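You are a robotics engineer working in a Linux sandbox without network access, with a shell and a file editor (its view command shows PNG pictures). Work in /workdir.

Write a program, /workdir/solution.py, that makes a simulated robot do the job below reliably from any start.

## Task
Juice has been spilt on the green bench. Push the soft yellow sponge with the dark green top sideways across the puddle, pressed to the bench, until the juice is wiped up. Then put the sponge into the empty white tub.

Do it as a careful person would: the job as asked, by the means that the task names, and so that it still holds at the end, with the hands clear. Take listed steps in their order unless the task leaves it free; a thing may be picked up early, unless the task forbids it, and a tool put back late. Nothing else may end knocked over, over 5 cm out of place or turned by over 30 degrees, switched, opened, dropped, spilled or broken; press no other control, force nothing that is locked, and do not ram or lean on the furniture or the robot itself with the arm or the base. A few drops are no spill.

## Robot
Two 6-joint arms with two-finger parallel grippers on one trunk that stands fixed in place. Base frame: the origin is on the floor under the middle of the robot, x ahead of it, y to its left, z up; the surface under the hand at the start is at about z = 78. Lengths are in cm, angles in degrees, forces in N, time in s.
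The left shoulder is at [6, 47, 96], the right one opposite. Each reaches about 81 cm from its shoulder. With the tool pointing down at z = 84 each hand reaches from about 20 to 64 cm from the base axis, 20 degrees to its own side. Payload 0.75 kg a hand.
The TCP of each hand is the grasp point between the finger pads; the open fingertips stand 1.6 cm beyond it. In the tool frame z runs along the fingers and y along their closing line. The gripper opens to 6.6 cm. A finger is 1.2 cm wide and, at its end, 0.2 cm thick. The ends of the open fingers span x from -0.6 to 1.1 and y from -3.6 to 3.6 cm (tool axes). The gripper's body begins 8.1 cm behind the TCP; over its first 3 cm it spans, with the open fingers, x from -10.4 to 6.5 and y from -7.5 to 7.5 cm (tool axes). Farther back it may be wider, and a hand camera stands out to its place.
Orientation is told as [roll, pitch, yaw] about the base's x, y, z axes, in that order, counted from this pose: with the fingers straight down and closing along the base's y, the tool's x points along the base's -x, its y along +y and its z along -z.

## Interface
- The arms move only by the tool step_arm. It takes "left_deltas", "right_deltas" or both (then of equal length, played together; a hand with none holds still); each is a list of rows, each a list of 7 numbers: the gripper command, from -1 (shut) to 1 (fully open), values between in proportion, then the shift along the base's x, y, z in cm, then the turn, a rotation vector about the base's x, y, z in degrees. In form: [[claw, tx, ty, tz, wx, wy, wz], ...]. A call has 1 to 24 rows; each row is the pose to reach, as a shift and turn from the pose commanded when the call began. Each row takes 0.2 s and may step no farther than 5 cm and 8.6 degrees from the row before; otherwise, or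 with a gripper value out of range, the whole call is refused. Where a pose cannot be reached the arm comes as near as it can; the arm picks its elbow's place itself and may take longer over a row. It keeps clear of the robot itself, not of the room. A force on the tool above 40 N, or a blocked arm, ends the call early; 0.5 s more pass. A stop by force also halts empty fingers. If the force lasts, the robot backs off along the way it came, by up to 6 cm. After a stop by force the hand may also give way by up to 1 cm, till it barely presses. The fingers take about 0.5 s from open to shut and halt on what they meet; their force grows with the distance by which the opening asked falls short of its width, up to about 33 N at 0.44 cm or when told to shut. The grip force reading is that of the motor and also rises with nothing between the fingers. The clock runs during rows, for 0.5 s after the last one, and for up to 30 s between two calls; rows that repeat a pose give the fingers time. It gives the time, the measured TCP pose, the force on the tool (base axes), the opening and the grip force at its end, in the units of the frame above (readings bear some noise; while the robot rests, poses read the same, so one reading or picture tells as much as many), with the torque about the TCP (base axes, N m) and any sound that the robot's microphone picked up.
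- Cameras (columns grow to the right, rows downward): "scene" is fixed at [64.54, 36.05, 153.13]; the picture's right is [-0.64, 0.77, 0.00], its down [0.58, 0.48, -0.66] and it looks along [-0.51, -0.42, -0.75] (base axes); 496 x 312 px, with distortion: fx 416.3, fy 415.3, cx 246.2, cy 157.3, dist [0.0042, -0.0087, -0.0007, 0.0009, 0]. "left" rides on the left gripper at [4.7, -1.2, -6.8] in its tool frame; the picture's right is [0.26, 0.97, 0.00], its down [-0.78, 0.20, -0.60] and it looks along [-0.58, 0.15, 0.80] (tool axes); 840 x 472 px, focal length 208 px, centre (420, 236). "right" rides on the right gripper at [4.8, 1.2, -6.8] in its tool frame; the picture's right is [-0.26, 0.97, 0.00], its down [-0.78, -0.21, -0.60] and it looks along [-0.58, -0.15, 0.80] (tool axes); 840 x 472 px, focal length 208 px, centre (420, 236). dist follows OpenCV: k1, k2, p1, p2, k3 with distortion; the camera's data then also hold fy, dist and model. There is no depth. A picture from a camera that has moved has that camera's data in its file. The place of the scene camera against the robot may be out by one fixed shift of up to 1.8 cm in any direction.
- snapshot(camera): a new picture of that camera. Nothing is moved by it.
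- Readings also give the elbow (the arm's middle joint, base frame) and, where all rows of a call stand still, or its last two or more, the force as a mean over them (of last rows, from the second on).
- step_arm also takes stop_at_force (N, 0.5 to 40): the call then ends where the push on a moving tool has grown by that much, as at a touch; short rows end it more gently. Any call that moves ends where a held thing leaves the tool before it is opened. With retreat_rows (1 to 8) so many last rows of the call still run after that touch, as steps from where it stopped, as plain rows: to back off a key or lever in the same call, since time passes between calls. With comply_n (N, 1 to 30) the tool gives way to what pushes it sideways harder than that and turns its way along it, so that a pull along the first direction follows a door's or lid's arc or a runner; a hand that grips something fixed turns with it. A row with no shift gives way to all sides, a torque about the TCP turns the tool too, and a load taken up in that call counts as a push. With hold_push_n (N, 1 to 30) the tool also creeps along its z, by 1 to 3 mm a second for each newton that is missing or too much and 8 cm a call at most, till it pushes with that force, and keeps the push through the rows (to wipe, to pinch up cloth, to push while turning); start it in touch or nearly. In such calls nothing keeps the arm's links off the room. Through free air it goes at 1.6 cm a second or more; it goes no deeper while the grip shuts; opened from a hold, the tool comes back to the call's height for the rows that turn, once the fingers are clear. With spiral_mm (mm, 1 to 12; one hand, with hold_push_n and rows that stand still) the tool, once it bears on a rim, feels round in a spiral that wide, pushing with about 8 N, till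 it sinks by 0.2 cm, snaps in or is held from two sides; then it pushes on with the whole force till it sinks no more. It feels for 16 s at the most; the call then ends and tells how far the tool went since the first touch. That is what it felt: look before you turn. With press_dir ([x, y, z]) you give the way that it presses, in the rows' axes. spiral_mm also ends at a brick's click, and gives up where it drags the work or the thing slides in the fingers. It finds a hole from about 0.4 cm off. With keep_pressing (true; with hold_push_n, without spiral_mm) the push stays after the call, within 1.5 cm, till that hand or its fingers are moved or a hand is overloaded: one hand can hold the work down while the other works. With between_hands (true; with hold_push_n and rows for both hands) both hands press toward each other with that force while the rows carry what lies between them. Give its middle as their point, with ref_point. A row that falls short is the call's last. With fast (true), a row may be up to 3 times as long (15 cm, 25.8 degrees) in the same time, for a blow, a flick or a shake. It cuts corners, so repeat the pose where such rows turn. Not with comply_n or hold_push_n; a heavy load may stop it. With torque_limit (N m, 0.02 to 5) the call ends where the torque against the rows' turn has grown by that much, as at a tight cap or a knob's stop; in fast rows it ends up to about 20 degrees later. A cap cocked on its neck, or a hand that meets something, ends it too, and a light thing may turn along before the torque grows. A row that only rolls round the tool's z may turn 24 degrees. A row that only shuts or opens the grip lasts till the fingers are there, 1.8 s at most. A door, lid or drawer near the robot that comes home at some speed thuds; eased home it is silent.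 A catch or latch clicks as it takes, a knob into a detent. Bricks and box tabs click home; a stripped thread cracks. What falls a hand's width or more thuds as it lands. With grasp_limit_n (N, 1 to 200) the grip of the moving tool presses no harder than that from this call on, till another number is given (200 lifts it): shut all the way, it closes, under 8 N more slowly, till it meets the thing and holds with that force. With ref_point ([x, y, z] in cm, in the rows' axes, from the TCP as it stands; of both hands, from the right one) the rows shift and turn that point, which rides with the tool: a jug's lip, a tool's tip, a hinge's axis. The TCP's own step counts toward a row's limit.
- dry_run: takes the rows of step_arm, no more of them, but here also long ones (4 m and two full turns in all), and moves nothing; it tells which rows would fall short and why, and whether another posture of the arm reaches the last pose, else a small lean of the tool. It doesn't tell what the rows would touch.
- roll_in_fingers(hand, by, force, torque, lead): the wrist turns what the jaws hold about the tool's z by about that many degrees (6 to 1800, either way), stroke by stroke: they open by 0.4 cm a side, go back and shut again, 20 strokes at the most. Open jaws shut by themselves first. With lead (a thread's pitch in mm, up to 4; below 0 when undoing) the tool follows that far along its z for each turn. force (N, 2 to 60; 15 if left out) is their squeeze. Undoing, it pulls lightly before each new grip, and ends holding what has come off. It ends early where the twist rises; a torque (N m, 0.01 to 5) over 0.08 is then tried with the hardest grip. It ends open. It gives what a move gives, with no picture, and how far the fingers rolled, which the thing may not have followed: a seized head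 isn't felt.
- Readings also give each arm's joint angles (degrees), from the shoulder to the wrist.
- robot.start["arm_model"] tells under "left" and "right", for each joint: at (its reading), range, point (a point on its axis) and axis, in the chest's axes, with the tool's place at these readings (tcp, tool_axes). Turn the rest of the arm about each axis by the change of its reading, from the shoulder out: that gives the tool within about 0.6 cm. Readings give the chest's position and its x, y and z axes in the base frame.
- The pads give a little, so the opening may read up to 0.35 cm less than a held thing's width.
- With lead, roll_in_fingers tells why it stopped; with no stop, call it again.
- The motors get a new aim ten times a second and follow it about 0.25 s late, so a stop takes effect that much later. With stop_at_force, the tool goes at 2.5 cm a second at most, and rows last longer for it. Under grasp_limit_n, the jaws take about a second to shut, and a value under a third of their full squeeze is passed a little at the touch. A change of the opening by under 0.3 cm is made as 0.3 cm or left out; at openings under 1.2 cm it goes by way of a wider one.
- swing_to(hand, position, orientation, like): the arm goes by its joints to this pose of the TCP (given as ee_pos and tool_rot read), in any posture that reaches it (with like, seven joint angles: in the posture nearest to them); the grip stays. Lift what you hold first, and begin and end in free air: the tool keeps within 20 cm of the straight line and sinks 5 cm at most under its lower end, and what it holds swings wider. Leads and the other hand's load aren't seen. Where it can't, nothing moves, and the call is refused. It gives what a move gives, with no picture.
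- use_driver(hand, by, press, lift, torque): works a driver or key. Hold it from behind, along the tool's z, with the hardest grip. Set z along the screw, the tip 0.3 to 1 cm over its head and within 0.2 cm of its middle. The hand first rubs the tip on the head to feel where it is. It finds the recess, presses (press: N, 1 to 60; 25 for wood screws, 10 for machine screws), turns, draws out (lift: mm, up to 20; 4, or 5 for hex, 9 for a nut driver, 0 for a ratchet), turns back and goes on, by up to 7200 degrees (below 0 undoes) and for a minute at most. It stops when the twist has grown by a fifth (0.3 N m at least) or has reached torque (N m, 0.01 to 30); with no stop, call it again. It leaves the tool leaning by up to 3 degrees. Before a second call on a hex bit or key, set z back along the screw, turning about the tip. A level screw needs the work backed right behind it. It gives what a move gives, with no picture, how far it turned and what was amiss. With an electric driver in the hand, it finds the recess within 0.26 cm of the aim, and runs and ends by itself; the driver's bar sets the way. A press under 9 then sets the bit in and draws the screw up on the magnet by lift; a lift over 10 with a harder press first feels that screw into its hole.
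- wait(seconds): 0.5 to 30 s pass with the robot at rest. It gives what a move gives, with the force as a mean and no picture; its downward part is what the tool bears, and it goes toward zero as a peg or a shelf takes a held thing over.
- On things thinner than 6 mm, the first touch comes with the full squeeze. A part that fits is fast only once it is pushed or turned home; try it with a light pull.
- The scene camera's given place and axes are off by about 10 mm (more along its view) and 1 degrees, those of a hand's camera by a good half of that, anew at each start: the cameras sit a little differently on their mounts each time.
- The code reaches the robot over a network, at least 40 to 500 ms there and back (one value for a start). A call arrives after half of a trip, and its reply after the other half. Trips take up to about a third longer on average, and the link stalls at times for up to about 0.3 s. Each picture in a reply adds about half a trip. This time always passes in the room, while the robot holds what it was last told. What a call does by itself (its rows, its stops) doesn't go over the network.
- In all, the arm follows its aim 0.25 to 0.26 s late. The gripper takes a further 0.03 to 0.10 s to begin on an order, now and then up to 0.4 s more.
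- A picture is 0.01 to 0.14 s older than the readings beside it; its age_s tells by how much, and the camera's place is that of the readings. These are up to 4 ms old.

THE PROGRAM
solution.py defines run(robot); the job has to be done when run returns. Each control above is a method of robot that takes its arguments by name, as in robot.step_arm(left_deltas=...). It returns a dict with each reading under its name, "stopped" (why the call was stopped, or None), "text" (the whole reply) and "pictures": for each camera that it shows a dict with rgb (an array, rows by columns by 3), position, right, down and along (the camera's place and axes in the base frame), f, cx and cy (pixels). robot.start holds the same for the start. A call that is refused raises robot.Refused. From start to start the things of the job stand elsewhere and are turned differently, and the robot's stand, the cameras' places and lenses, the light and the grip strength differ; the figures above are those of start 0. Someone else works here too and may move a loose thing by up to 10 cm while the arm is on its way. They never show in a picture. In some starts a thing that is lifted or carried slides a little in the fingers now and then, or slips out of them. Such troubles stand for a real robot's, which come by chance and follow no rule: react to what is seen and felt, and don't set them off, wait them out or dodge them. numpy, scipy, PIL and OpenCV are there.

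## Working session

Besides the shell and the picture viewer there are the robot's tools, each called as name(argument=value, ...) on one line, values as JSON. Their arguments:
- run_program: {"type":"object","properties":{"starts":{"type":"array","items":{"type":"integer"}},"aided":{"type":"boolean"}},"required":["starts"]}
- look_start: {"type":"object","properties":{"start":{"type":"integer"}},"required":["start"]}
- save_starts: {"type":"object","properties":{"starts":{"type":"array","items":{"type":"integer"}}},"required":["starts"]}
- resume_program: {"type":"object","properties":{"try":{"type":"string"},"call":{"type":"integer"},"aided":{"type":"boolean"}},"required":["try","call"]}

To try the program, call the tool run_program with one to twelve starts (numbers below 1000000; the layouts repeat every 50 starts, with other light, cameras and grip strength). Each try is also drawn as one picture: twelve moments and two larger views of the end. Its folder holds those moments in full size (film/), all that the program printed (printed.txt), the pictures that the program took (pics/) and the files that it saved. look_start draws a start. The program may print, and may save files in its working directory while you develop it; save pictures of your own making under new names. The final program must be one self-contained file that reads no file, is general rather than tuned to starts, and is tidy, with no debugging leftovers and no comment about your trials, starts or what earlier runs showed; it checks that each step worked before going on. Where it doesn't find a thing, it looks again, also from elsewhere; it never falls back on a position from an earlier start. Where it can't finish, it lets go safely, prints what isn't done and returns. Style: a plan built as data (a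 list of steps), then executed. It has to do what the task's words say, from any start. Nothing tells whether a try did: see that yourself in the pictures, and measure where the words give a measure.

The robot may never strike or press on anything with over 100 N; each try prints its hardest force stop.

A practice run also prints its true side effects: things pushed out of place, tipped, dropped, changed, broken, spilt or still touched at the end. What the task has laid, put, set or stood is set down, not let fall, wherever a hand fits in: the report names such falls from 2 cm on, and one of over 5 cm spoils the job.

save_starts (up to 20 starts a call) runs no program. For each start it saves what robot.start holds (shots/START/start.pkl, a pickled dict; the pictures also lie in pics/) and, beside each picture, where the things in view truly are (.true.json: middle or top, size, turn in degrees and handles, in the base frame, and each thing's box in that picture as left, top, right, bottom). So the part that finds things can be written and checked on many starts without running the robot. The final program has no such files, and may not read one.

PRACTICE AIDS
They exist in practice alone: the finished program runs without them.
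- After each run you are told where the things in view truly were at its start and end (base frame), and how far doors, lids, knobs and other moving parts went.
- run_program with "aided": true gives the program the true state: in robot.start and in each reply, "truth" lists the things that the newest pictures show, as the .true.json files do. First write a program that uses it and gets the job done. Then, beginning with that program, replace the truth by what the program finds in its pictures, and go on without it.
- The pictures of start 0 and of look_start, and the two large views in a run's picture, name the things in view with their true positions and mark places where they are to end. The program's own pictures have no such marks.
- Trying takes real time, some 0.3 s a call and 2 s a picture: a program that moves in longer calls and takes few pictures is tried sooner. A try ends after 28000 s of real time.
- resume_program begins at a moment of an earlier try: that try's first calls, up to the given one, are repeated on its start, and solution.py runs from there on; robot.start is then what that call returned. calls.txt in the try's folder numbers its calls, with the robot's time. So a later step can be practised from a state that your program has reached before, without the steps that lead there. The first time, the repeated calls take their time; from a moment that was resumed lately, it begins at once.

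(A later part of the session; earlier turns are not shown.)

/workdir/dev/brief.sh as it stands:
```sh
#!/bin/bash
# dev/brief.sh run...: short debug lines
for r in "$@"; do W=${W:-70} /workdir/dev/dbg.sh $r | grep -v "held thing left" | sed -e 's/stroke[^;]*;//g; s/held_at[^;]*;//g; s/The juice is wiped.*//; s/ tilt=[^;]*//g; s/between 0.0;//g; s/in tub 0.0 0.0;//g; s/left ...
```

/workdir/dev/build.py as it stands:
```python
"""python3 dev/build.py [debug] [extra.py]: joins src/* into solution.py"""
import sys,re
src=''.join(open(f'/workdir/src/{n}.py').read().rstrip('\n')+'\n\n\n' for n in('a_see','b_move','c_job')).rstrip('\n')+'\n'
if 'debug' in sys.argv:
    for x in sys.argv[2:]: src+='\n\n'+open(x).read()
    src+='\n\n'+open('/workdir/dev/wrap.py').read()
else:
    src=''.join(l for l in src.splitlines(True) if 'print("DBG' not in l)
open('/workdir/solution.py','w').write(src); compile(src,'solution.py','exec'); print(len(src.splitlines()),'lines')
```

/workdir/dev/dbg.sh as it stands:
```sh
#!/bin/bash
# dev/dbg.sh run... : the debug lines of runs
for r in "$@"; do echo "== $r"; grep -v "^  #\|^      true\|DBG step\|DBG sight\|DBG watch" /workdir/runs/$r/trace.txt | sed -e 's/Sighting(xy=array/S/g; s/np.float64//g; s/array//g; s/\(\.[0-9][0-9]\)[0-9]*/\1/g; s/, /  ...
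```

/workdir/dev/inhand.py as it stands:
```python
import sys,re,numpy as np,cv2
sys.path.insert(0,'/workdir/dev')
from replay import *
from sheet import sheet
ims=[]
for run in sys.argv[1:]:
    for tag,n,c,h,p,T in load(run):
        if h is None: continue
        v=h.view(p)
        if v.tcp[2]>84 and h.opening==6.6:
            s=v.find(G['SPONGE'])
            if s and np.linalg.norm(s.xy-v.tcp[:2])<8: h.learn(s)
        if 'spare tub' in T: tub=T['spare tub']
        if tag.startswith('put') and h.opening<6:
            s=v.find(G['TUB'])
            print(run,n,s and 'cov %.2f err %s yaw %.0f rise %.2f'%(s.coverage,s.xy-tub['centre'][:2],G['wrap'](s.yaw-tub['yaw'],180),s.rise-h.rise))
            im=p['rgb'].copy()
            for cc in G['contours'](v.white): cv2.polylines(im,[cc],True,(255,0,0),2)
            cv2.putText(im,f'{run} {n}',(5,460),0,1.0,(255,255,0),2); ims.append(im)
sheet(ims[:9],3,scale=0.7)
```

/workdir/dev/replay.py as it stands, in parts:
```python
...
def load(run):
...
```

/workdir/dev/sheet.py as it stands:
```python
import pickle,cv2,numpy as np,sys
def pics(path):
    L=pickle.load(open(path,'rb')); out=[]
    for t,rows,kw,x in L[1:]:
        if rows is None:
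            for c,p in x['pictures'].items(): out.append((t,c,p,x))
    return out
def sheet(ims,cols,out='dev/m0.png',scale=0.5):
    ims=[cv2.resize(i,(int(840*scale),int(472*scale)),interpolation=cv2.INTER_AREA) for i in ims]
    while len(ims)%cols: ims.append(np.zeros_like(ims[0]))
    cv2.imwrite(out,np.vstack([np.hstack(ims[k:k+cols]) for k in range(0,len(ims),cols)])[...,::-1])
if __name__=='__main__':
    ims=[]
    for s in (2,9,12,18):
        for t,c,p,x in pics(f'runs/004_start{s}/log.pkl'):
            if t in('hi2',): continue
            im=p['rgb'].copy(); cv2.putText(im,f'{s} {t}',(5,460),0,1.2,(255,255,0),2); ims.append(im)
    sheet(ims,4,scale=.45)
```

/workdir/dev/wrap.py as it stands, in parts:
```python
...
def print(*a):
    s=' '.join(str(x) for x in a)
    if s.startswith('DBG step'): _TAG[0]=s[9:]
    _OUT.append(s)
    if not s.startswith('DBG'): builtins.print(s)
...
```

run_program(starts=[50,53,54,56,58,60,61,65,66,67], aided=true)

```text
start 50: the program ran to its end; ended at 138 s after 95 calls; force stops 0; side effects: none; picture: runs/014_start50/film.png
truly, at the start (base frame, cm): sponge middle [36.5, -14.4, 79.6]; spare tub middle [35.2, 17.9, 80.7], turned 39.0 degrees; hinge lug middle [57.9, 18.1, 79.2], turned -18.0 degrees; hinge lug middle [59.0, 17.7, 79.5], turned 93.0 degrees; hinge lug middle [58.1, 22.5, 80.3], turned -43.0 degrees; hinge lug middle [58.4, 21.6, 79.4], turned 1.0 degrees; hinge lug middle [59.0, 18.2, 79.8], turned 178.0 degrees; hinge lug middle [59.6, 19.8, 79.8], turned 20.0 degrees; turquoise parts tub middle [59.7, 25.8, 81.7], turned 82.0 degrees; hinge lug middle [60.5, 17.3, 79.7], turned 99.0 degrees; hinge lug middle [58.9, 22.6, 78.6], turned 169.0 degrees; white paper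 scrap middle [59.5, 9.5, 78.1], its own corners [[63.5, 8.6, 78.0], [61.4, 13.2, 78.0], [55.5, 10.4, 78.0], [57.6, 5.9, 78.0]], 100% lying open; rubber stamp middle [54.0, -20.0, 81.9], turned -90.0 degrees; hinge lug middle [58.8, 24.7, 79.6], turned -165.0 degrees; hinge lug middle [58.4, 25.8, 79.2], turned -86.0 degrees; hinge lug middle [59.4, 25.1, 79.2], turned -164.0 degrees
truly, at the end (base frame, cm): sponge middle [35.2, 18.8, 80.0]; spare tub middle [34.3, 18.2, 80.7], turned 37.0 degrees; rubber stamp middle [54.0, -20.0, 81.9], turned -90.0 degrees; ink pad middle [54.6, -34.0, 78.9], turned 90.0 degrees; turquoise parts tub middle [59.7, 25.8, 81.7], turned 82.0 degrees; hinge lug middle [57.9, 18.1, 79.2], turned -18.0 degrees; hinge lug middle [60.5, 34.2, 79.8], turned -125.0 degrees; hinge lug middle [59.6, 19.8, 79.8], turned 20.0 degrees; hinge lug middle [59.0, 18.2, 79.8], turned 178.0 degrees; hinge lug middle [59.0, 17.7, 79.5], turned 93.0 degrees; ink pad lid middle [62.0, -34.0, 79.5], turned to 180.0 degrees (shut 0.0, open 180.0); hinge lug middle [60.5, 17.3, 79.7], turned 99.0 degrees; hinge lug middle [62.2, 18.5, 78.5], turned 28.0 degrees; hinge lug middle [63.1, 20.2, 79.4], turned 167.0 degrees; hinge lug middle [63.0, 45.8, 79.2], turned 4.0 degrees; hinge lug middle [59.7, 49.7, 79.3], turned 98.0 degrees
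truly, parts that move: ink pad lid turns from 0 (shut) to 180 (open) degrees: 180 at the start, 180 to 180 on the way, 180 at the end
The juice is wiped up and the sponge is in the tub.

start 53: the program ran to its end; ended at 129 s after 98 calls; force stops 0; side effects: none; picture: runs/014_start53/film.png
truly, at the start (base frame, cm): sponge middle [32.5, -23.6, 79.6]; spare tub middle [35.2, 18.0, 80.7], turned 163.0 degrees; hinge lug middle [54.2, 19.3, 79.8], turned 56.0 degrees; rubber stamp middle [54.0, -20.0, 81.9], turned -90.0 degrees; hinge lug middle [54.2, 21.0, 79.4], turned -39.0 degrees; hinge lug middle [54.8, 25.5, 79.2], turned 116.0 degrees; hinge lug middle [55.8, 20.7, 79.2], turned 178.0 degrees; hinge lug middle [55.7, 22.9, 79.2], turned 125.0 degrees; hinge lug middle [55.8, 26.1, 80.1], turned -62.0 degrees; hinge lug middle [57.9, 18.1, 79.2], turned -18.0 degrees; hinge lug middle [54.7, 27.3, 78.6], turned -112.0 degrees; hinge lug middle [59.0, 17.7, 79.5], turned 93.0 degrees; hinge lug middle [58.1, 22.4, 80.3], turned -43.0 degrees; hinge lug middle [58.4, 21.5, 79.4], turned 1.0 degrees; hinge lug middle [59.0, 18.1, 79.8], turned 178.0 degrees; hinge lug middle [56.8, 25.2, 78.5], turned -178.0 degrees
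truly, at the end (base frame, cm): sponge middle [36.2, 18.0, 80.0]; spare tub middle [35.2, 18.0, 80.7], turned 163.0 degrees; hinge lug middle [54.2, 30.0, 79.7], turned 165.0 degrees; hinge lug middle [54.7, 27.3, 78.6], turned -112.0 degrees; hinge lug middle [54.8, 25.5, 79.2], turned 116.0 degrees; hinge lug middle [55.8, 26.1, 80.1], turned -62.0 degrees; hinge lug middle [56.0, 29.5, 80.0], turned 118.0 degrees; hinge lug middle [56.0, 34.8, 78.9], turned -92.0 degrees; hinge lug middle [55.6, 31.7, 79.9], turned -76.0 degrees; rubber stamp middle [54.0, -20.0, 81.9], turned -90.0 degrees; ink pad middle [54.6, -34.0, 78.9], turned 90.0 degrees; hinge lug middle [54.2, 21.0, 79.4], turned -39.0 degrees; hinge lug middle [56.5, 28.0, 78.6], turned 100.0 degrees; hinge lug middle [54.2, 19.3, 79.8], turned 56.0 degrees; hinge lug middle [56.4, 30.0, 79.2], turned -140.0 degrees; hinge lug middle [56.8, 25.2, 78.5], turned -178.0 degrees
truly, parts that move: ink pad lid turns from 0 (shut) to 180 (open) degrees: 180 at the start, 180 to 180 on the way, 180 at the end
The juice is wiped up and the sponge is in the tub.

start 54: the program ran to its end; ended at 143 s after 96 calls; force stops 0; side effects: none; picture: runs/014_start54/film.png
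truly, at the start (base frame, cm): sponge middle [34.2, -20.3, 79.6]; spare tub middle [37.4, 18.7, 80.7], turned -129.0 degrees; rubber stamp middle [54.0, -20.0, 81.9], turned -90.0 degrees; ink pad middle [54.6, -34.0, 78.9], turned 90.0 degrees
truly, at the end (base frame, cm): sponge middle [36.7, 17.9, 80.0]; spare tub middle [37.6, 18.7, 80.7], turned -129.0 degrees; rubber stamp middle [54.0, -20.0, 81.9], turned -90.0 degrees; ink pad middle [54.6, -34.0, 78.9], turned 90.0 degrees; turquoise parts tub middle [59.7, 25.8, 81.7], turned 82.0 degrees; hinge lug middle [59.0, 30.8, 79.8], turned -39.0 degrees; hinge lug middle [58.5, 33.6, 78.5], turned -130.0 degrees; hinge lug middle [58.4, 25.8, 79.2], turned -86.0 degrees; hinge lug middle [59.4, 25.1, 79.2], turned -164.0 degrees; hinge lug middle [60.0, 29.4, 79.4], turned -65.0 degrees; hinge lug middle [60.1, 31.3, 79.2], turned -72.0 degrees; hinge lug middle [57.9, 18.1, 79.2], turned -18.0 degrees; hinge lug middle [60.7, 32.4, 79.7], turned 171.0 degrees; hinge lug middle [60.5, 34.2, 79.8], turned -125.0 degrees; hinge lug middle [59.6, 19.8, 79.8], turned 20.0 degrees; hinge lug middle [59.0, 18.2, 79.8], turned 178.0 degrees
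truly, parts that move: ink pad lid turns from 0 (shut) to 180 (open) degrees: 180 at the start, 180 to 180 on the way, 180 at the end
The juice is wiped up and the sponge is in the tub.

start 56: the program ran to its end; ended at 126 s after 97 calls; force stops 0; side effects: none; picture: runs/014_start56/film.png
truly, at the start (base frame, cm): sponge middle [31.4, -21.3, 79.6]; spare tub middle [35.5, 15.6, 80.7], turned -93.0 degrees; rubber stamp middle [54.0, -25.0, 81.9], turned -90.0 degrees; hinge lug middle [58.1, 17.4, 80.3], turned -43.0 degrees; hinge lug middle [58.4, 16.5, 79.4], turned 1.0 degrees; hinge lug middle [59.0, 13.1, 79.8], turned 178.0 degrees; white paper scrap middle [59.5, 4.5, 78.1], its own corners [[63.5, 3.6, 78.0], [61.4, 8.1, 78.0], [55.5, 5.4, 78.0], [57.6, 0.9, 78.0]], 100% lying open; hinge lug middle [59.7, 14.7, 79.8], turned 20.0 degrees; hinge lug middle [58.9, 17.6, 78.6], turned 169.0 degrees; turquoise parts tub middle [59.7, 20.8, 81.7], turned 82.0 degrees; hinge lug middle [58.8, 19.7, 79.6], turned -165.0 degrees
truly, at the end (base frame, cm): sponge middle [35.3, 14.6, 80.0]; spare tub middle [35.5, 15.6, 80.7], turned -93.0 degrees; rubber stamp middle [54.0, -25.0, 81.9], turned -90.0 degrees; hinge lug middle [56.0, 24.5, 80.0], turned 118.0 degrees; hinge lug middle [55.8, 21.1, 80.1], turned -62.0 degrees; ink pad middle [54.6, -39.0, 78.9], turned 90.0 degrees; hinge lug middle [56.5, 23.0, 78.6], turned 100.0 degrees; hinge lug middle [59.1, 25.8, 79.8], turned -39.0 degrees; turquoise parts tub middle [59.7, 20.8, 81.7], turned 82.0 degrees; hinge lug middle [60.6, 29.2, 79.8], turned -125.0 degrees; hinge lug middle [58.4, 16.5, 79.4], turned 1.0 degrees; ink pad lid middle [62.0, -39.0, 79.5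], turned to 180.0 degrees (shut 0.0, open 180.0); hinge lug middle [59.7, 44.6, 79.3], turned 98.0 degrees; hinge lug middle [59.7, 14.7, 79.8], turned 20.0 degrees; hinge lug middle [63.1, 40.8, 79.2], turned 4.0 degrees; hinge lug middle [60.9, 41.8, 79.0], turned 142.0 degrees
truly, parts that move: ink pad lid turns from 0 (shut) to 180 (open) degrees: 180 at the start, 180 to 180 on the way, 180 at the end
The juice is wiped up and the sponge is in the tub.

start 58: the program ran to its end; ended at 126 s after 95 calls; force stops 0; side effects: none; picture: runs/014_start58/film.png
truly, at the start (base frame, cm): sponge middle [38.9, -12.7, 79.6]; spare tub middle [36.9, 13.3, 80.7], turned -144.0 degrees; hinge lug middle [59.2, 16.0, 79.4], turned -39.0 degrees; hinge lug middle [59.8, 20.5, 79.2], turned 116.0 degrees; rubber stamp middle [59.0, -25.0, 81.9], turned -90.0 degrees; hinge lug middle [60.8, 21.1, 80.1], turned -62.0 degrees; hinge lug middle [59.7, 22.3, 78.6], turned -112.0 degrees; hinge lug middle [60.7, 17.9, 79.2], turned 125.0 degrees; hinge lug middle [59.2, 25.0, 79.7], turned 165.0 degrees; hinge lug middle [61.0, 24.5, 80.0], turned 118.0 degrees; hinge lug middle [63.1, 17.4, 80.3], turned -43.0 degrees; hinge lug middle [61.8, 20.2, 78.5], turned -178.0 degrees; hinge lug middle [63.4, 16.5, 79.4], turned 1.0 degrees; hinge lug middle [61.5, 23.0, 78.6], turned 100.0 degrees; hinge lug middle [60.6, 26.7, 79.9], turned -76.0 degrees; turquoise parts tub middle [64.7, 20.8, 81.7], turned 82.0 degrees
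truly, at the end (base frame, cm): sponge middle [37.0, 13.7, 80.0]; spare tub middle [36.2, 13.1, 80.7], turned -146.0 degrees; rubber stamp middle [59.0, -25.0, 81.9], turned -90.0 degrees; hinge lug middle [61.0, 29.8, 78.9], turned -92.0 degrees; hinge lug middle [59.2, 25.0, 79.7], turned 165.0 degrees; hinge lug middle [59.7, 22.3, 78.6], turned -112.0 degrees; hinge lug middle [60.6, 26.7, 79.9], turned -76.0 degrees; hinge lug middle [61.0, 24.5, 80.0], turned 118.0 degrees; hinge lug middle [60.8, 21.1, 80.1], turned -62.0 degrees; ink pad middle [59.6, -39.0, 78.9], turned 90.0 degrees; hinge lug middle [59.8, 20.5, 79.2], turned 116.0 degrees; hinge lug middle [61.4, 25.0, 79.2], turned -140.0 degrees; hinge lug middle [61.5, 23.0, 78.6], turned 100.0 degrees; hinge lug middle [59.2, 16.0, 79.4], turned -39.0 degrees; hinge lug middle [63.6, 28.5, 78.5], turned -130.0 degrees; hinge lug middle [64.1, 25.8, 79.8], turned -39.0 degrees
truly, parts that move: ink pad lid turns from 0 (shut) to 180 (open) degrees: 180 at the start, 180 to 180 on the way, 180 at the end
The juice is wiped up and the sponge is in the tub.

start 60: the program ran to its end; ended at 176 s after 102 calls; force stops 0; side effects: none; picture: runs/014_start60/film.png
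truly, at the start (base frame, cm): sponge middle [33.9, -17.8, 79.6]; spare tub middle [35.9, 17.0, 80.7], turned 47.0 degrees; rubber stamp middle [54.0, -25.0, 81.9], turned -90.0 degrees; ink pad middle [54.6, -39.0, 78.9], turned 90.0 degrees; hinge lug middle [54.8, 20.5, 79.2], turned 116.0 degrees; hinge lug middle [55.8, 21.1, 80.1], turned -62.0 degrees; hinge lug middle [58.1, 17.4, 80.3], turned -43.0 degrees; hinge lug middle [56.0, 24.5, 80.0], turned 118.0 degrees; ink pad lid middle [62.0, -39.0, 79.5], turned to 180.0 degrees (shut 0.0, open 180.0); hinge lug middle [59.0, 12.7, 79.5], turned 93.0 degrees; hinge lug middle [56.8, 20.2, 78.5], turned -178.0 degrees; hinge lug middle [56.5, 23.0, 78.6], turned 100.0 degrees; hinge lug middle [59.0, 13.1, 79.8], turned 178.0 degrees; hinge lug middle [59.7, 14.7, 79.8], turned 20.0 degrees; turquoise parts tub middle [59.7, 20.8, 81.7], turned 82.0 degrees; hinge lug middle [58.9, 17.6, 78.6], turned 169.0 degrees
truly, at the end (base frame, cm): sponge middle [35.7, 16.5, 80.0]; spare tub middle [36.0, 17.0, 80.7], turned 47.0 degrees; rubber stamp middle [54.0, -25.0, 81.9], turned -90.0 degrees; hinge lug middle [56.0, 24.5, 80.0], turned 118.0 degrees; ink pad middle [54.6, -39.0, 78.9], turned 90.0 degrees; hinge lug middle [56.5, 23.0, 78.6], turned 100.0 degrees; hinge lug middle [58.6, 28.5, 78.5], turned -130.0 degrees; hinge lug middle [59.1, 25.8, 79.8], turned -39.0 degrees; turquoise parts tub middle [59.7, 20.8, 81.7], turned 82.0 degrees; hinge lug middle [60.0, 24.4, 79.4], turned -65.0 degrees; hinge lug middle [58.4, 20.8, 79.2], turned -86.0 degrees; hinge lug middle [60.1, 26.3, 79.2], turned -72.0 degrees; hinge lug middle [58.1, 17.4, 80.3], turned -43.0 degrees; hinge lug middle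 [60.6, 29.2, 79.8], turned -125.0 degrees; hinge lug middle [60.7, 27.4, 79.7], turned 171.0 degrees; hinge lug middle [59.4, 20.1, 79.2], turned -164.0 degrees
truly, parts that move: ink pad lid turns from 0 (shut) to 180 (open) degrees: 180 at the start, 180 to 180 on the way, 180 at the end
The juice is wiped up and the sponge is in the tub.

start 61: the program ran to its end; ended at 135 s after 92 calls; force stops 0; side effects: none; picture: runs/014_start61/film.png
truly, at the start (base frame, cm): sponge middle [40.3, -33.1, 79.6]; spare tub middle [30.0, 17.5, 80.7], turned -72.0 degrees; rubber stamp middle [54.0, -25.0, 81.9], turned -90.0 degrees; hinge lug middle [54.2, 14.3, 79.8], turned 56.0 degrees; hinge lug middle [54.2, 16.0, 79.4], turned -39.0 degrees; hinge lug middle [54.8, 20.5, 79.2], turned 116.0 degrees; hinge lug middle [55.8, 15.7, 79.2], turned 178.0 degrees; hinge lug middle [55.7, 17.9, 79.2], turned 125.0 degrees; hinge lug middle [55.8, 21.1, 80.1], turned -62.0 degrees; hinge lug middle [59.0, 12.7, 79.5], turned 93.0 degrees; hinge lug middle [58.1, 17.4, 80.3], turned -43.0 degrees; hinge lug middle [58.4, 16.5, 79.4], turned 1.0 degrees; hinge lug middle [54.7, 22.3, 78.6], turned -112.0 degrees; ink pad middle [54.6, -39.0, 78.9], turned 90.0 degrees; hinge lug middle [59.0, 13.1, 79.8], turned 178.0 degrees; hinge lug middle [59.7, 14.7, 79.8], turned 20.0 degrees
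truly, at the end (base frame, cm): sponge middle [30.1, 17.0, 80.0]; spare tub middle [30.0, 17.5, 80.7], turned -72.0 degrees; rubber stamp middle [54.0, -25.0, 81.9], turned -90.0 degrees; hinge lug middle [54.2, 25.0, 79.7], turned 165.0 degrees; hinge lug middle [56.0, 29.8, 78.9], turned -92.0 degrees; hinge lug middle [54.7, 22.3, 78.6], turned -112.0 degrees; hinge lug middle [55.6, 26.7, 79.9], turned -76.0 degrees; hinge lug middle [55.8, 21.1, 80.1], turned -62.0 degrees; hinge lug middle [56.0, 24.5, 80.0], turned 118.0 degrees; hinge lug middle [54.8, 20.5, 79.2], turned 116.0 degrees; ink pad middle [54.6, -39.0, 78.9], turned 90.0 degrees; hinge lug middle [56.5, 23.0, 78.6], turned 100.0 degrees; hinge lug middle [56.4, 25.0, 79.2], turned -140.0 degrees; hinge lug middle [54.2, 16.0, 79.4], turned -39.0 degrees; hinge lug middle [58.6, 28.5, 78.5], turned -130.0 degrees; hinge lug middle [54.2, 14.3, 79.8], turned 56.0 degrees
truly, parts that move: ink pad lid turns from 0 (shut) to 180 (open) degrees: 180 at the start, 180 to 180 on the way, 180 at the end
The juice is wiped up and the sponge is in the tub.

start 65: the program ran to its end; ended at 152 s after 103 calls; force stops 0; side effects: none; picture: runs/014_start65/film.png
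truly, at the start (base frame, cm): sponge middle [32.2, -15.9, 79.6]; spare tub middle [31.7, 14.6, 80.7], turned -67.0 degrees; hinge lug middle [54.2, 19.3, 79.8], turned 56.0 degrees; hinge lug middle [54.2, 21.0, 79.4], turned -39.0 degrees; hinge lug middle [54.8, 25.5, 79.2], turned 116.0 degrees; hinge lug middle [55.8, 26.1, 80.1], turned -62.0 degrees; hinge lug middle [55.7, 22.9, 79.2], turned 125.0 degrees; hinge lug middle [55.8, 20.7, 79.2], turned 178.0 degrees; hinge lug middle [54.7, 27.3, 78.6], turned -112.0 degrees; hinge lug middle [58.1, 22.4, 80.3], turned -43.0 degrees; hinge lug middle [54.2, 30.0, 79.7], turned 165.0 degrees; hinge lug middle [57.9, 18.1, 79.2], turned -18.0 degrees; hinge lug middle [56.0, 29.5, 80.0], turned 118.0 degrees; hinge lug middle [56.8, 25.2, 78.5], turned -178.0 degrees; hinge lug middle [58.4, 21.5, 79.4], turned 1.0 degrees; hinge lug middle [59.0, 17.7, 79.5], turned 93.0 degrees
truly, at the end (base frame, cm): sponge middle [32.4, 13.8, 80.0]; spare tub middle [31.8, 14.7, 80.7], turned -66.0 degrees; hinge lug middle [54.2, 30.0, 79.7], turned 165.0 degrees; hinge lug middle [54.7, 27.3, 78.6], turned -112.0 degrees; hinge lug middle [54.8, 25.5, 79.2], turned 116.0 degrees; hinge lug middle [55.8, 26.1, 80.1], turned -62.0 degrees; hinge lug middle [56.0, 29.5, 80.0], turned 118.0 degrees; hinge lug middle [56.0, 34.8, 78.9], turned -92.0 degrees; hinge lug middle [55.6, 31.7, 79.9], turned -76.0 degrees; hinge lug middle [54.2, 21.0, 79.4], turned -39.0 degrees; hinge lug middle [54.2, 19.3, 79.8], turned 56.0 degrees; rubber stamp middle [54.0, -20.0, 81.9], turned -90.0 degrees; ink pad middle [54.6, -34.0, 78.9], turned 90.0 degrees; hinge lug middle [56.5, 28.0, 78.6], turned 100.0 degrees; hinge lug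 middle [55.7, 22.9, 79.2], turned 125.0 degrees; hinge lug middle [56.4, 30.0, 79.2], turned -140.0 degrees
truly, parts that move: ink pad lid turns from 0 (shut) to 180 (open) degrees: 180 at the start, 180 to 180 on the way, 180 at the end
The juice is wiped up and the sponge is in the tub.

start 66: the program ran to its end; ended at 165 s after 99 calls; force stops 0; side effects: none; picture: runs/014_start66/film.png
truly, at the start (base frame, cm): sponge middle [37.2, -24.1, 79.6]; spare tub middle [32.1, 16.6, 80.7], turned -55.0 degrees; hinge lug middle [54.2, 14.4, 79.8], turned 56.0 degrees; hinge lug middle [54.4, 13.1, 78.6], turned 59.0 degrees; hinge lug middle [54.2, 16.0, 79.4], turned -39.0 degrees; hinge lug middle [54.8, 20.5, 79.2], turned 116.0 degrees; hinge lug middle [55.8, 21.1, 80.1], turned -62.0 degrees; hinge lug middle [55.7, 17.9, 79.2], turned 125.0 degrees; hinge lug middle [55.8, 15.7, 79.2], turned 178.0 degrees; hinge lug middle [57.9, 13.1, 79.2], turned -18.0 degrees; hinge lug middle [58.1, 17.5, 80.3], turned -43.0 degrees; hinge lug middle [58.4, 16.6, 79.4], turned 1.0 degrees; hinge lug middle [59.0, 12.7, 79.5], turned 93.0 degrees; hinge lug middle [59.0, 13.2, 79.8], turned 178.0 degrees; hinge lug middle [59.7, 14.8, 79.8], turned 20.0 degrees; turquoise parts tub middle [59.7, 20.8, 81.7], turned 82.0 degrees
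truly, at the end (base frame, cm): sponge middle [32.9, 15.7, 80.0]; spare tub middle [32.1, 16.6, 80.7], turned -55.0 degrees; rubber stamp middle [54.0, -25.0, 81.9], turned -90.0 degrees; hinge lug middle [56.0, 29.8, 78.9], turned -92.0 degrees; ink pad middle [54.6, -39.0, 78.9], turned 90.0 degrees; hinge lug middle [55.8, 21.1, 80.1], turned -62.0 degrees; hinge lug middle [54.8, 20.5, 79.2], turned 116.0 degrees; hinge lug middle [54.2, 16.0, 79.4], turned -39.0 degrees; hinge lug middle [54.2, 14.4, 79.8], turned 56.0 degrees; hinge lug middle [55.7, 17.9, 79.2], turned 125.0 degrees; turquoise parts tub middle [59.7, 20.8, 81.7], turned 82.0 degrees; hinge lug middle [58.1, 17.5, 80.3], turned -43.0 degrees; hinge lug middle [54.4, 13.1, 78.6], turned 59.0 degrees; hinge lug middle [55.8, 15.7, 79.2], turned 178.0 degrees; hinge lug middle [60.5, 29.2, 79.8], turned -125.0 degrees; hinge lug middle [60.7, 27.4, 79.7], turned 171.0 degrees
truly, parts that move: ink pad lid turns from 0 (shut) to 180 (open) degrees: 180 at the start, 180 to 180 on the way, 180 at the end
The juice is wiped up and the sponge is in the tub.

start 67: the program ran to its end; ended at 136 s after 95 calls; force stops 0; side effects: none; picture: runs/014_start67/film.png
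truly, at the start (base frame, cm): sponge middle [37.7, -18.2, 79.6]; spare tub middle [31.2, 15.5, 80.7], turned -147.0 degrees; rubber stamp middle [54.0, -20.0, 81.9], turned -90.0 degrees; white paper scrap middle [59.5, 9.5, 78.1], its own corners [[63.5, 8.6, 78.0], [61.4, 13.2, 78.0], [55.5, 10.4, 78.0], [57.6, 5.9, 78.0]], 100% lying open; hinge lug middle [58.1, 22.5, 80.3], turned -43.0 degrees; hinge lug middle [58.4, 21.6, 79.4], turned 1.0 degrees; hinge lug middle [59.0, 18.2, 79.8], turned 178.0 degrees; hinge lug middle [59.6, 19.8, 79.8], turned 20.0 degrees
truly, at the end (base frame, cm): sponge middle [32.0, 16.0, 80.0]; spare tub middle [31.2, 15.5, 80.7], turned -147.0 degrees; hinge lug middle [56.0, 34.8, 78.9], turned -92.0 degrees; ink pad middle [54.6, -34.0, 78.9], turned 90.0 degrees; rubber stamp middle [54.0, -20.0, 81.9], turned -90.0 degrees; turquoise parts tub middle [59.7, 25.8, 81.7], turned 82.0 degrees; hinge lug middle [59.4, 25.1, 79.2], turned -164.0 degrees; hinge lug middle [60.0, 29.4, 79.4], turned -65.0 degrees; hinge lug middle [60.7, 32.4, 79.7], turned 171.0 degrees; hinge lug middle [60.5, 34.2, 79.8], turned -125.0 degrees; hinge lug middle [62.4, 29.9, 79.8], turned -13.0 degrees; hinge lug middle [62.2, 27.6, 79.3], turned -129.0 degrees; hinge lug middle [62.1, 26.7, 78.6], turned -129.0 degrees; ink pad lid middle [62.0, -34.0, 79.5], turned to 180.0 degrees (shut 0.0, open 180.0); hinge lug middle [63.3, 30.5, 78.6], turned -75.0 degrees; hinge lug middle [64.2, 27.8, 79.8], turned 26.0 degrees
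truly, parts that move: ink pad lid turns from 0 (shut) to 180 (open) degrees: 180 at the start, 180 to 180 on the way, 180 at the end
The juice is wiped up and the sponge is in the tub.
```

```bash
cd /workdir; dev/brief.sh 014_start{50,53,54,56,58,60,61,65,66,67}; mkdir -p dev/keep && python3 dev/build.py && cp solution.py dev/keep/v2_clean.py && cp -r src dev/keep/src_v2
```

```text
== 014_start50 puddle 45.97 -2.09 43.20;entry 1.11 0.23 0.86 0.04 1.54;relay -0.15 28.5 -1.4 80.81 90. 0.15 0. 28.5 -0.5 85. -90. ;entry 0.94 -0.1 0.91 -0.01 0.50;tub 0.0 S35.66 18.39 yaw=32.79 cov=0.52;in tub 54.33 0.0; 
== 014_start53 puddle 45.83 -2.7 42.51;entry 0.88 0.14 0.91 0.00 3.18;relay -0.15 28.5 -1.4 80.82 90. 0.07 0. 28.5 -0.5 85. -90. ;entry 1.06 -0.14 0.88 0.06 -0.87;tub 0.0 S35.49 18.01 yaw=162.32 cov=0.52;in tub 50.93 0.0; 
== 014_start54 puddle 46.47 -3. 42.78;entry 0.87 -0.1 0.88 0.05 -1.66;relay -0.16 29.77 -1.37 80.79 75. 0.06 0. 30. -0.5 85. -105;entry 0.97 -0.08 0.91 -0.10 0.27;tub 0.0 S37.46 18.64 yaw=49.29 cov=0.44;in tub 56.40 0.0; 
== 014_start56 puddle 46.99 -6.99 43.15;entry 1.13 0.06 0.91 -0.09 2.24;relay -0.15 28.5 -1.4 80.92 90. 0.41 0. 28.5 -0.5 85. -90. ;entry 0.95 -0.1 0.88 -0.07 -0.60;tub 0.0 S35.45 15.75 yaw=85.19 cov=0.44;in tub 54.47 0.0; 
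== 014_start58 puddle 51.63 -7.51 43.00;entry 0.85 -0.07 0.86 0.03 -2.69;relay -0.51 33. -2.9 80.89 90. 0.44 0. 33. -2. 85. -90. 4. ;entry 1.2 -0.09 0.88 -0.06 -1.32;tub 0.0 S36.84 12.76 yaw=32.40 cov=0.44;in tub 54.08 0.0; 
== 014_start60 puddle 46.16 -7.82 41.63;entry 1.05 -0.1 0.91 0.04 -1.56;relay -0.15 28.5 -1.4 80.72 90. 0.28 0. 28.5 -0.5 85. -90. ;entry 0.97 -0.07 0.94 0.02 -1.61;tub 0.0 None;tub 0.0 None;tub 6.0 None;tub -6.0 S36.17 16.77 yaw=50.56 cov=0.5;in tub 53.84 0.0; 
== 014_start61 puddle 46.15 -8.69 41.59;entry 0.98 0.2 0.91 0.04 1.78;relay -0.17 32.77 -1.37 80.83 75. -0.06 0. 33. -0.5 85. -10;entry 1.01 -0.31 0.88 0.01 -3.89;tub 0.0 S30.34 17.69 yaw=114.57 cov=0.5;in tub 50.32 0.0; 
== 014_start65 puddle 45.85 -1.97 43.06;entry 1.18 0.09 0.91 -0.00 1.56;relay -0.15 28.5 -2.9 80.61 90. -0.04 0. 28.5 -2. 85. -90. ;entry 1.06 -0.04 0.91 0.02 0.19;tub 0.0 S31.88 14.01 yaw=109.96 cov=0.44;in tub 52.84 0.0; 
== 014_start66 puddle 46.19 -6.99 42.94;entry 1.12 -0.08 0.91 0.00 0.05;relay -0.17 32.77 -1.37 80.67 75. 0.19 0. 33. -0.5 85. -105;entry 1.34 -0.03 0.83 0.02 -0.19;tub 0.0 S32.49 16.47 yaw=122.93 cov=0.44;in tub 49.56 0.0; 
== 014_start67 puddle 46.82 -2.65 43.04;entry 0.86 -0.07 0.91 0.01 -3.34;relay -0.16 30. -1.4 80.98 90. 0.33 0. 30. -0.5 85. -90. 0.;entry 1.19 0.01 0.94 -0.05 -0.18;tub 0.0 S31.58 15.75 yaw=31.62 cov=0.41;in tub 51.60 0.0; 
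1054 lines
```

```bash
cd /workdir && cat > dev/moves.py <<'EOF'
import sys,pickle,numpy as np,glob,os
np.set_printoptions(suppress=True,precision=1)
for run in sys.argv[1:]:
    try: L=pickle.load(open(f'{run}/log.pkl','rb'))
    except Exception as e: continue
    last={}; out=[]; hp={}
    for t,k,n,x in L:
        for s in('left','right'):
            if s+'_ee_pos' in x: hp[s]=np.array(x[s+'_ee_pos'])
        for th in x.get('truth') or []:
            nm=th['name']
            if nm not in('sponge','spare tub','rubber stamp','ink pad','white paper scrap','turquoise parts tub'): continue
            c=np.array(th['centre']); d=min(np.linalg.norm(c-h) for h in hp.values())
            if nm in last and np.linalg.norm(c-last[nm][0])>0.9 and (nm!='sponge' or (d>7 and last[nm][1]>7 and np.linalg.norm(c-last[nm][0])<11)): out.append(f'#{n} {t[:14]} {nm} {last[nm][0]}->{c} d{d:.0f}')
            last[nm]=(c,d)
    if out: print(os.path.basename(run),'; '.join(out[:5]))
EOF
python3 dev/moves.py runs/00[4-9]* runs/01* | cut -c1-420; python3 dev/inhand.py 014_start60 014_start50 014_start58
```

```text
004_start12 #None tublo spare tub [44.6  6.6 80.7]->[43.9  7.8 80.7] d8; #None tublo white paper scrap [64.5  4.5 78.1]->[72.8  7.8 78.1] d31; #{} up spare tub [43.9  7.8 80.7]->[42.2 11.1 80.7] d20; #{} up white paper scrap [72.8  7.8 78.1]->[64.5  4.5 78.1] d30; #{} up white paper scrap [64.5  4.5 78.1]->[72.8  7.8 78.1] d36
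004_start13 #{} over white paper scrap [59.5  9.5 78.1]->[67.8 12.8 78.1] d44; #None over white paper scrap [67.8 12.8 78.1]->[59.5  9.5 78.1] d38; #{} j-1.5 white paper scrap [59.5  9.5 78.1]->[67.8 12.8 78.1] d42; #{} j-1.0 white paper scrap [67.8 12.8 78.1]->[59.5  9.5 78.1] d33; #{} j-1.0 white paper scrap [59.5  9.5 78.1]->[67.8 12.8 78.1] d42
004_start2 #None tublo white paper scrap [59.5 14.5 78.1]->[67.8 17.8 78.1] d40; #{} up white paper scrap [67.8 17.8 78.1]->[59.5 14.5 78.1] d37; #{} up white paper scrap [59.5 14.5 78.1]->[67.8 17.8 78.1] d44; #{} relay white paper scrap [67.8 17.8 78.1]->[59.5 14.5 78.1] d36; #{} relay white paper scrap [59.5 14.5 78.1]->[67.8 17.8 78.1] d44
005_start0 #8 find the juice white paper scrap [59.5  9.5 78.1]->[67.8 12.8 78.1] d35; #9 find the juice white paper scrap [67.8 12.8 78.1]->[59.5  9.5 78.1] d29; #9 find the juice white paper scrap [59.5  9.5 78.1]->[67.8 12.8 78.1] d35; #10 take the spong white paper scrap [67.8 12.8 78.1]->[59.5  9.5 78.1] d34
005_start12 #8 find the juice white paper scrap [64.5  4.5 78.1]->[72.8  7.8 78.1] d37; #9 find the juice white paper scrap [72.8  7.8 78.1]->[64.5  4.5 78.1] d30; #9 find the juice white paper scrap [64.5  4.5 78.1]->[72.8  7.8 78.1] d37
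005_start18 #22 wipe the juice white paper scrap [59.5  9.5 78.1]->[67.8 12.8 78.1] d27; #23 wipe the juice white paper scrap [67.8 12.8 78.1]->[59.5  9.5 78.1] d21; #23 wipe the juice white paper scrap [59.5  9.5 78.1]->[67.8 12.8 78.1] d27; #24 wipe the juice white paper scrap [67.8 12.8 78.1]->[59.5  9.5 78.1] d21; #24 wipe the juice white paper scrap [59.5  9.5 78.1]->[67.8 12.8 78.1] d27
005_start7 #22 wipe the juice white paper scrap [64.5  9.5 78.1]->[72.8 12.8 78.1] d27; #23 wipe the juice white paper scrap [72.8 12.8 78.1]->[64.5  9.5 78.1] d20; #23 wipe the juice white paper scrap [64.5  9.5 78.1]->[72.8 12.8 78.1] d27; #24 wipe the juice white paper scrap [72.8 12.8 78.1]->[64.5  9.5 78.1] d20; #24 wipe the juice white paper scrap [64.5  9.5 78.1]->[72.8 12.8 78.1] d26
007_start0 #41 start spare tub [35.2 17.9 80.7]->[33.3 23.1 80.7] d20
007_start13 #6 start white paper scrap [59.5  9.5 78.1]->[67.8 12.8 78.1] d43; #7 start white paper scrap [67.8 12.8 78.1]->[59.5  9.5 78.1] d38; #9 start white paper scrap [59.5  9.5 78.1]->[67.8 12.8 78.1] d42; #70 start white paper scrap [67.8 12.8 78.1]->[59.5  9.5 78.1] d39
007_start18 #89 start sponge [ 16.2 -24.4   8.1]->[ 20.5 -29.4   1.6] d85
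008_start13 #6 start white paper scrap [59.5  9.5 78.1]->[67.8 12.8 78.1] d43; #7 start white paper scrap [67.8 12.8 78.1]->[59.5  9.5 78.1] d38; #9 start white paper scrap [59.5  9.5 78.1]->[67.8 12.8 78.1] d42
009_start13 #6 start white paper scrap [59.5  9.5 78.1]->[67.8 12.8 78.1] d43; #7 start white paper scrap [67.8 12.8 78.1]->[59.5  9.5 78.1] d38; #9 start white paper scrap [59.5  9.5 78.1]->[67.8 12.8 78.1] d42
010_start0 #4 start spare tub [35.2 17.9 80.7]->[34.5 12.  80.7] d9; #5 start white paper scrap [59.5  9.5 78.1]->[67.8 12.8 78.1] d34; #6 start spare tub [34.5 12.  80.7]->[34.2  9.7 80.7] d10; #6 start white paper scrap [67.8 12.8 78.1]->[59.5  9.5 78.1] d27; #6 start white paper scrap [59.5  9.5 78.1]->[67.8 12.8 78.1] d34
010_start3 #4 start spare tub [35.2 18.  80.7]->[36.  12.4 80.7] d8; #6 start spare tub [36.1 12.1 80.7]->[36.6  8.4 80.7] d11; #9 start spare tub [36.5  7.4 80.7]->[36.3  6.  80.7] d12
011_start0 #9 find the juice white paper scrap [59.5  9.5 78.1]->[67.8 12.8 78.1] d35; #10 find the juice white paper scrap [67.8 12.8 78.1]->[59.5  9.5 78.1] d29; #10 find the juice white paper scrap [59.5  9.5 78.1]->[67.8 12.8 78.1] d35; #11 find the spong white paper scrap [67.8 12.8 78.1]->[59.5  9.5 78.1] d29; #11 find the spong white paper scrap [59.5  9.5 78.1]->[67.8 12.8 78.1] d35
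011_start12 #10 find the juice white paper scrap [64.5  4.5 78.1]->[72.8  7.8 78.1] d37; #11 find the spong white paper scrap [72.8  7.8 78.1]->[64.5  4.5 78.1] d30; #11 find the spong white paper scrap [64.5  4.5 78.1]->[72.8  7.8 78.1] d37; #12 find the spong white paper scrap [72.8  7.8 78.1]->[64.5  4.5 78.1] d30; #12 find the spong white paper scrap [64.5  4.5 78.1]->[72.8  7.8 78.1] d37
011_start3 #9 find the juice white paper scrap [59.5  9.5 78.1]->[67.8 12.8 78.1] d35; #10 find the juice white paper scrap [67.8 12.8 78.1]->[59.5  9.5 78.1] d29; #28 wipe the juice white paper scrap [59.5  9.5 78.1]->[67.8 12.8 78.1] d28; #29 wipe the juice white paper scrap [67.8 12.8 78.1]->[59.5  9.5 78.1] d21; #29 wipe the juice white paper scrap [59.5  9.5 78.1]->[67.8 12.8 78.1] d28
011_start7 #30 wipe the juice white paper scrap [64.5  9.5 78.1]->[72.8 12.8 78.1] d28; #31 wipe the juice white paper scrap [72.8 12.8 78.1]->[64.5  9.5 78.1] d21; #31 wipe the juice white paper scrap [64.5  9.5 78.1]->[72.8 12.8 78.1] d28; #32 wipe the juice white paper scrap [72.8 12.8 78.1]->[64.5  9.5 78.1] d20; #32 wipe the juice white paper scrap [64.5  9.5 78.1]->[72.8 12.8 78.1] d28
012_start12 #33 wipe the juice white paper scrap [64.5  4.5 78.1]->[72.8  7.8 78.1] d28; #34 wipe the juice white paper scrap [72.8  7.8 78.1]->[64.5  4.5 78.1] d21; #34 wipe the juice white paper scrap [64.5  4.5 78.1]->[72.8  7.8 78.1] d28; #35 wipe the juice white paper scrap [72.8  7.8 78.1]->[64.5  4.5 78.1] d21; #35 wipe the juice white paper scrap [64.5  4.5 78.1]->[72.8  7.8 78.1] d28
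012_start14 #34 wipe the juice white paper scrap [59.5  4.5 78.1]->[67.8  7.8 78.1] d28; #35 wipe the juice white paper scrap [67.8  7.8 78.1]->[59.5  4.5 78.1] d21; #35 wipe the juice white paper scrap [59.5  4.5 78.1]->[67.8  7.8 78.1] d28; #36 wipe the juice white paper scrap [67.8  7.8 78.1]->[59.5  4.5 78.1] d20; #36 wipe the juice white paper scrap [59.5  4.5 78.1]->[67.8  7.8 78.1] d27
012_start5 #34 wipe the juice white paper scrap [59.5  4.5 78.1]->[67.8  7.8 78.1] d29; #35 wipe the juice white paper scrap [67.8  7.8 78.1]->[59.5  4.5 78.1] d21; #35 wipe the juice white paper scrap [59.5  4.5 78.1]->[67.8  7.8 78.1] d28; #36 wipe the juice white paper scrap [67.8  7.8 78.1]->[59.5  4.5 78.1] d21; #36 wipe the juice white paper scrap [59.5  4.5 78.1]->[67.8  7.8 78.1] d28
012_start9 #35 wipe the juice white paper scrap [59.5  9.5 78.1]->[67.8 12.8 78.1] d28; #36 wipe the juice white paper scrap [67.8 12.8 78.1]->[59.5  9.5 78.1] d21; #36 wipe the juice white paper scrap [59.5  9.5 78.1]->[67.8 12.8 78.1] d28; #37 wipe the juice white paper scrap [67.8 12.8 78.1]->[59.5  9.5 78.1] d20; #37 wipe the juice white paper scrap [59.5  9.5 78.1]->[67.8 12.8 78.1] d27
013_start1 #36 wipe the juice white paper scrap [59.5  9.5 78.1]->[67.8 12.8 78.1] d27; #37 wipe the juice white paper scrap [67.8 12.8 78.1]->[59.5  9.5 78.1] d20; #37 wipe the juice white paper scrap [59.5  9.5 78.1]->[67.8 12.8 78.1] d27; #38 wipe the juice white paper scrap [67.8 12.8 78.1]->[59.5  9.5 78.1] d20; #38 wipe the juice white paper scrap [59.5  9.5 78.1]->[67.8 12.8 78.1] d26
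013_start13 #14 find the juice white paper scrap [59.5  9.5 78.1]->[67.8 12.8 78.1] d35; #15 find the juice white paper scrap [67.8 12.8 78.1]->[59.5  9.5 78.1] d29; #15 find the juice white paper scrap [59.5  9.5 78.1]->[67.8 12.8 78.1] d35; #18 take the spong white paper scrap [67.8 12.8 78.1]->[59.5  9.5 78.1] d34; #33 wipe the juice white paper scrap [59.5  9.5 78.1]->[67.8 12.8 78.1] d28
013_start18 #34 wipe the juice white paper scrap [59.5  9.5 78.1]->[67.8 12.8 78.1] d27; #35 wipe the juice white paper scrap [67.8 12.8 78.1]->[59.5  9.5 78.1] d21; #35 wipe the juice white paper scrap [59.5  9.5 78.1]->[67.8 12.8 78.1] d27; #36 wipe the juice white paper scrap [67.8 12.8 78.1]->[59.5  9.5 78.1] d20; #36 wipe the juice white paper scrap [59.5  9.5 78.1]->[67.8 12.8 78.1] d27
013_start2 #7 find the tub white paper scrap [59.5 14.5 78.1]->[67.8 17.8 78.1] d42; #8 clear the left white paper scrap [67.8 17.8 78.1]->[59.5 14.5 78.1] d41; #11 look for free  white paper scrap [59.5 14.5 78.1]->[67.8 17.8 78.1] d42; #12 look for free  white paper scrap [67.8 17.8 78.1]->[59.5 14.5 78.1] d35; #14 find the juice white paper scrap [59.5 14.5 78.1]->[67.8 17.8 78.1] d37
013_start59 #32 wipe the juice white paper scrap [59.5  9.5 78.1]->[67.8 12.8 78.1] d28; #33 wipe the juice white paper scrap [67.8 12.8 78.1]->[59.5  9.5 78.1] d21; #33 wipe the juice white paper scrap [59.5  9.5 78.1]->[67.8 12.8 78.1] d28; #34 wipe the juice white paper scrap [67.8 12.8 78.1]->[59.5  9.5 78.1] d20; #34 wipe the juice white paper scrap [59.5  9.5 78.1]->[67.8 12.8 78.1] d27
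013_start62 #8 find the tub white paper scrap [64.5  4.5 78.1]->[72.8  7.8 78.1] d35; #9 find the tub white paper scrap [72.8  7.8 78.1]->[64.5  4.5 78.1] d28; #35 wipe the juice white paper scrap [64.5  4.5 78.1]->[72.8  7.8 78.1] d28; #36 wipe the juice white paper scrap [72.8  7.8 78.1]->[64.5  4.5 78.1] d21; #36 wipe the juice white paper scrap [64.5  4.5 78.1]->[72.8  7.8 78.1] d28
014_start50 #34 wipe the juice white paper scrap [59.5  9.5 78.1]->[67.8 12.8 78.1] d28; #35 wipe the juice white paper scrap [67.8 12.8 78.1]->[59.5  9.5 78.1] d20; #35 wipe the juice white paper scrap [59.5  9.5 78.1]->[67.8 12.8 78.1] d27; #36 wipe the juice white paper scrap [67.8 12.8 78.1]->[59.5  9.5 78.1] d20; #36 wipe the juice white paper scrap [59.5  9.5 78.1]->[67.8 12.8 78.1] d27
014_start53 #34 wipe the juice white paper scrap [59.5  9.5 78.1]->[67.8 12.8 78.1] d28; #35 wipe the juice white paper scrap [67.8 12.8 78.1]->[59.5  9.5 78.1] d21; #35 wipe the juice white paper scrap [59.5  9.5 78.1]->[67.8 12.8 78.1] d28; #36 wipe the juice white paper scrap [67.8 12.8 78.1]->[59.5  9.5 78.1] d21; #36 wipe the juice white paper scrap [59.5  9.5 78.1]->[67.8 12.8 78.1] d28
014_start54 #33 wipe the juice white paper scrap [59.5  9.5 78.1]->[67.8 12.8 78.1] d28; #34 wipe the juice white paper scrap [67.8 12.8 78.1]->[59.5  9.5 78.1] d21; #34 wipe the juice white paper scrap [59.5  9.5 78.1]->[67.8 12.8 78.1] d27; #35 wipe the juice white paper scrap [67.8 12.8 78.1]->[59.5  9.5 78.1] d21; #35 wipe the juice white paper scrap [59.5  9.5 78.1]->[67.8 12.8 78.1] d27
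014_start56 #15 find the juice white paper scrap [59.5  4.5 78.1]->[67.8  7.8 78.1] d33; #32 wipe the juice white paper scrap [67.8  7.8 78.1]->[59.5  4.5 78.1] d21; #32 wipe the juice white paper scrap [59.5  4.5 78.1]->[67.8  7.8 78.1] d27; #33 wipe the juice white paper scrap [67.8  7.8 78.1]->[59.5  4.5 78.1] d21; #33 wipe the juice white paper scrap [59.5  4.5 78.1]->[67.8  7.8 78.1] d27
014_start58 #32 wipe the juice white paper scrap [64.5  4.5 78.1]->[72.8  7.8 78.1] d28; #33 wipe the juice white paper scrap [72.8  7.8 78.1]->[64.5  4.5 78.1] d22; #33 wipe the juice white paper scrap [64.5  4.5 78.1]->[72.8  7.8 78.1] d28; #34 wipe the juice white paper scrap [72.8  7.8 78.1]->[64.5  4.5 78.1] d21; #34 wipe the juice white paper scrap [64.5  4.5 78.1]->[72.8  7.8 78.1] d28
014_start60 #15 find the juice white paper scrap [59.5  4.5 78.1]->[67.8  7.8 78.1] d34; #18 take the spong white paper scrap [67.8  7.8 78.1]->[59.5  4.5 78.1] d35; #35 wipe the juice white paper scrap [59.5  4.5 78.1]->[67.8  7.8 78.1] d28; #36 wipe the juice white paper scrap [67.8  7.8 78.1]->[59.5  4.5 78.1] d21; #36 wipe the juice white paper scrap [59.5  4.5 78.1]->[67.8  7.8 78.1] d28
014_start61 #14 find the juice white paper scrap [59.5  4.5 78.1]->[67.8  7.8 78.1] d34; #15 find the juice white paper scrap [67.8  7.8 78.1]->[59.5  4.5 78.1] d28; #15 find the juice white paper scrap [59.5  4.5 78.1]->[67.8  7.8 78.1] d34; #31 wipe the juice white paper scrap [67.8  7.8 78.1]->[59.5  4.5 78.1] d23; #31 wipe the juice white paper scrap [59.5  4.5 78.1]->[67.8  7.8 78.1] d29
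014_start65 #34 wipe the juice white paper scrap [59.5  9.5 78.1]->[67.8 12.8 78.1] d27; #35 wipe the juice white paper scrap [67.8 12.8 78.1]->[59.5  9.5 78.1] d21; #35 wipe the juice white paper scrap [59.5  9.5 78.1]->[67.8 12.8 78.1] d27; #36 wipe the juice white paper scrap [67.8 12.8 78.1]->[59.5  9.5 78.1] d21; #36 wipe the juice white paper scrap [59.5  9.5 78.1]->[67.8 12.8 78.1] d27
014_start66 #36 wipe the juice white paper scrap [59.5  4.5 78.1]->[67.8  7.8 78.1] d28; #37 wipe the juice white paper scrap [67.8  7.8 78.1]->[59.5  4.5 78.1] d21; #37 wipe the juice white paper scrap [59.5  4.5 78.1]->[67.8  7.8 78.1] d28; #38 wipe the juice white paper scrap [67.8  7.8 78.1]->[59.5  4.5 78.1] d20; #38 wipe the juice white paper scrap [59.5  4.5 78.1]->[67.8  7.8 78.1] d27
014_start67 #14 find the juice white paper scrap [59.5  9.5 78.1]->[67.8 12.8 78.1] d35; #15 find the juice white paper scrap [67.8 12.8 78.1]->[59.5  9.5 78.1] d29; #15 find the juice white paper scrap [59.5  9.5 78.1]->[67.8 12.8 78.1] d35; #17 find the spong white paper scrap [67.8 12.8 78.1]->[59.5  9.5 78.1] d39; #32 wipe the juice white paper scrap [59.5  9.5 78.1]->[67.8 12.8 78.1] d28
014_start60 83 None
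014_start60 85 None
014_start60 87 None
014_start60 89 cov 0.50 err [ 0.27 -0.23] yaw 4 rise 0.32
014_start50 82 cov 0.53 err [0.48 0.48] yaw -6 rise 0.08
014_start58 81 cov 0.44 err [-0.06 -0.55] yaw -4 rise -0.54
```

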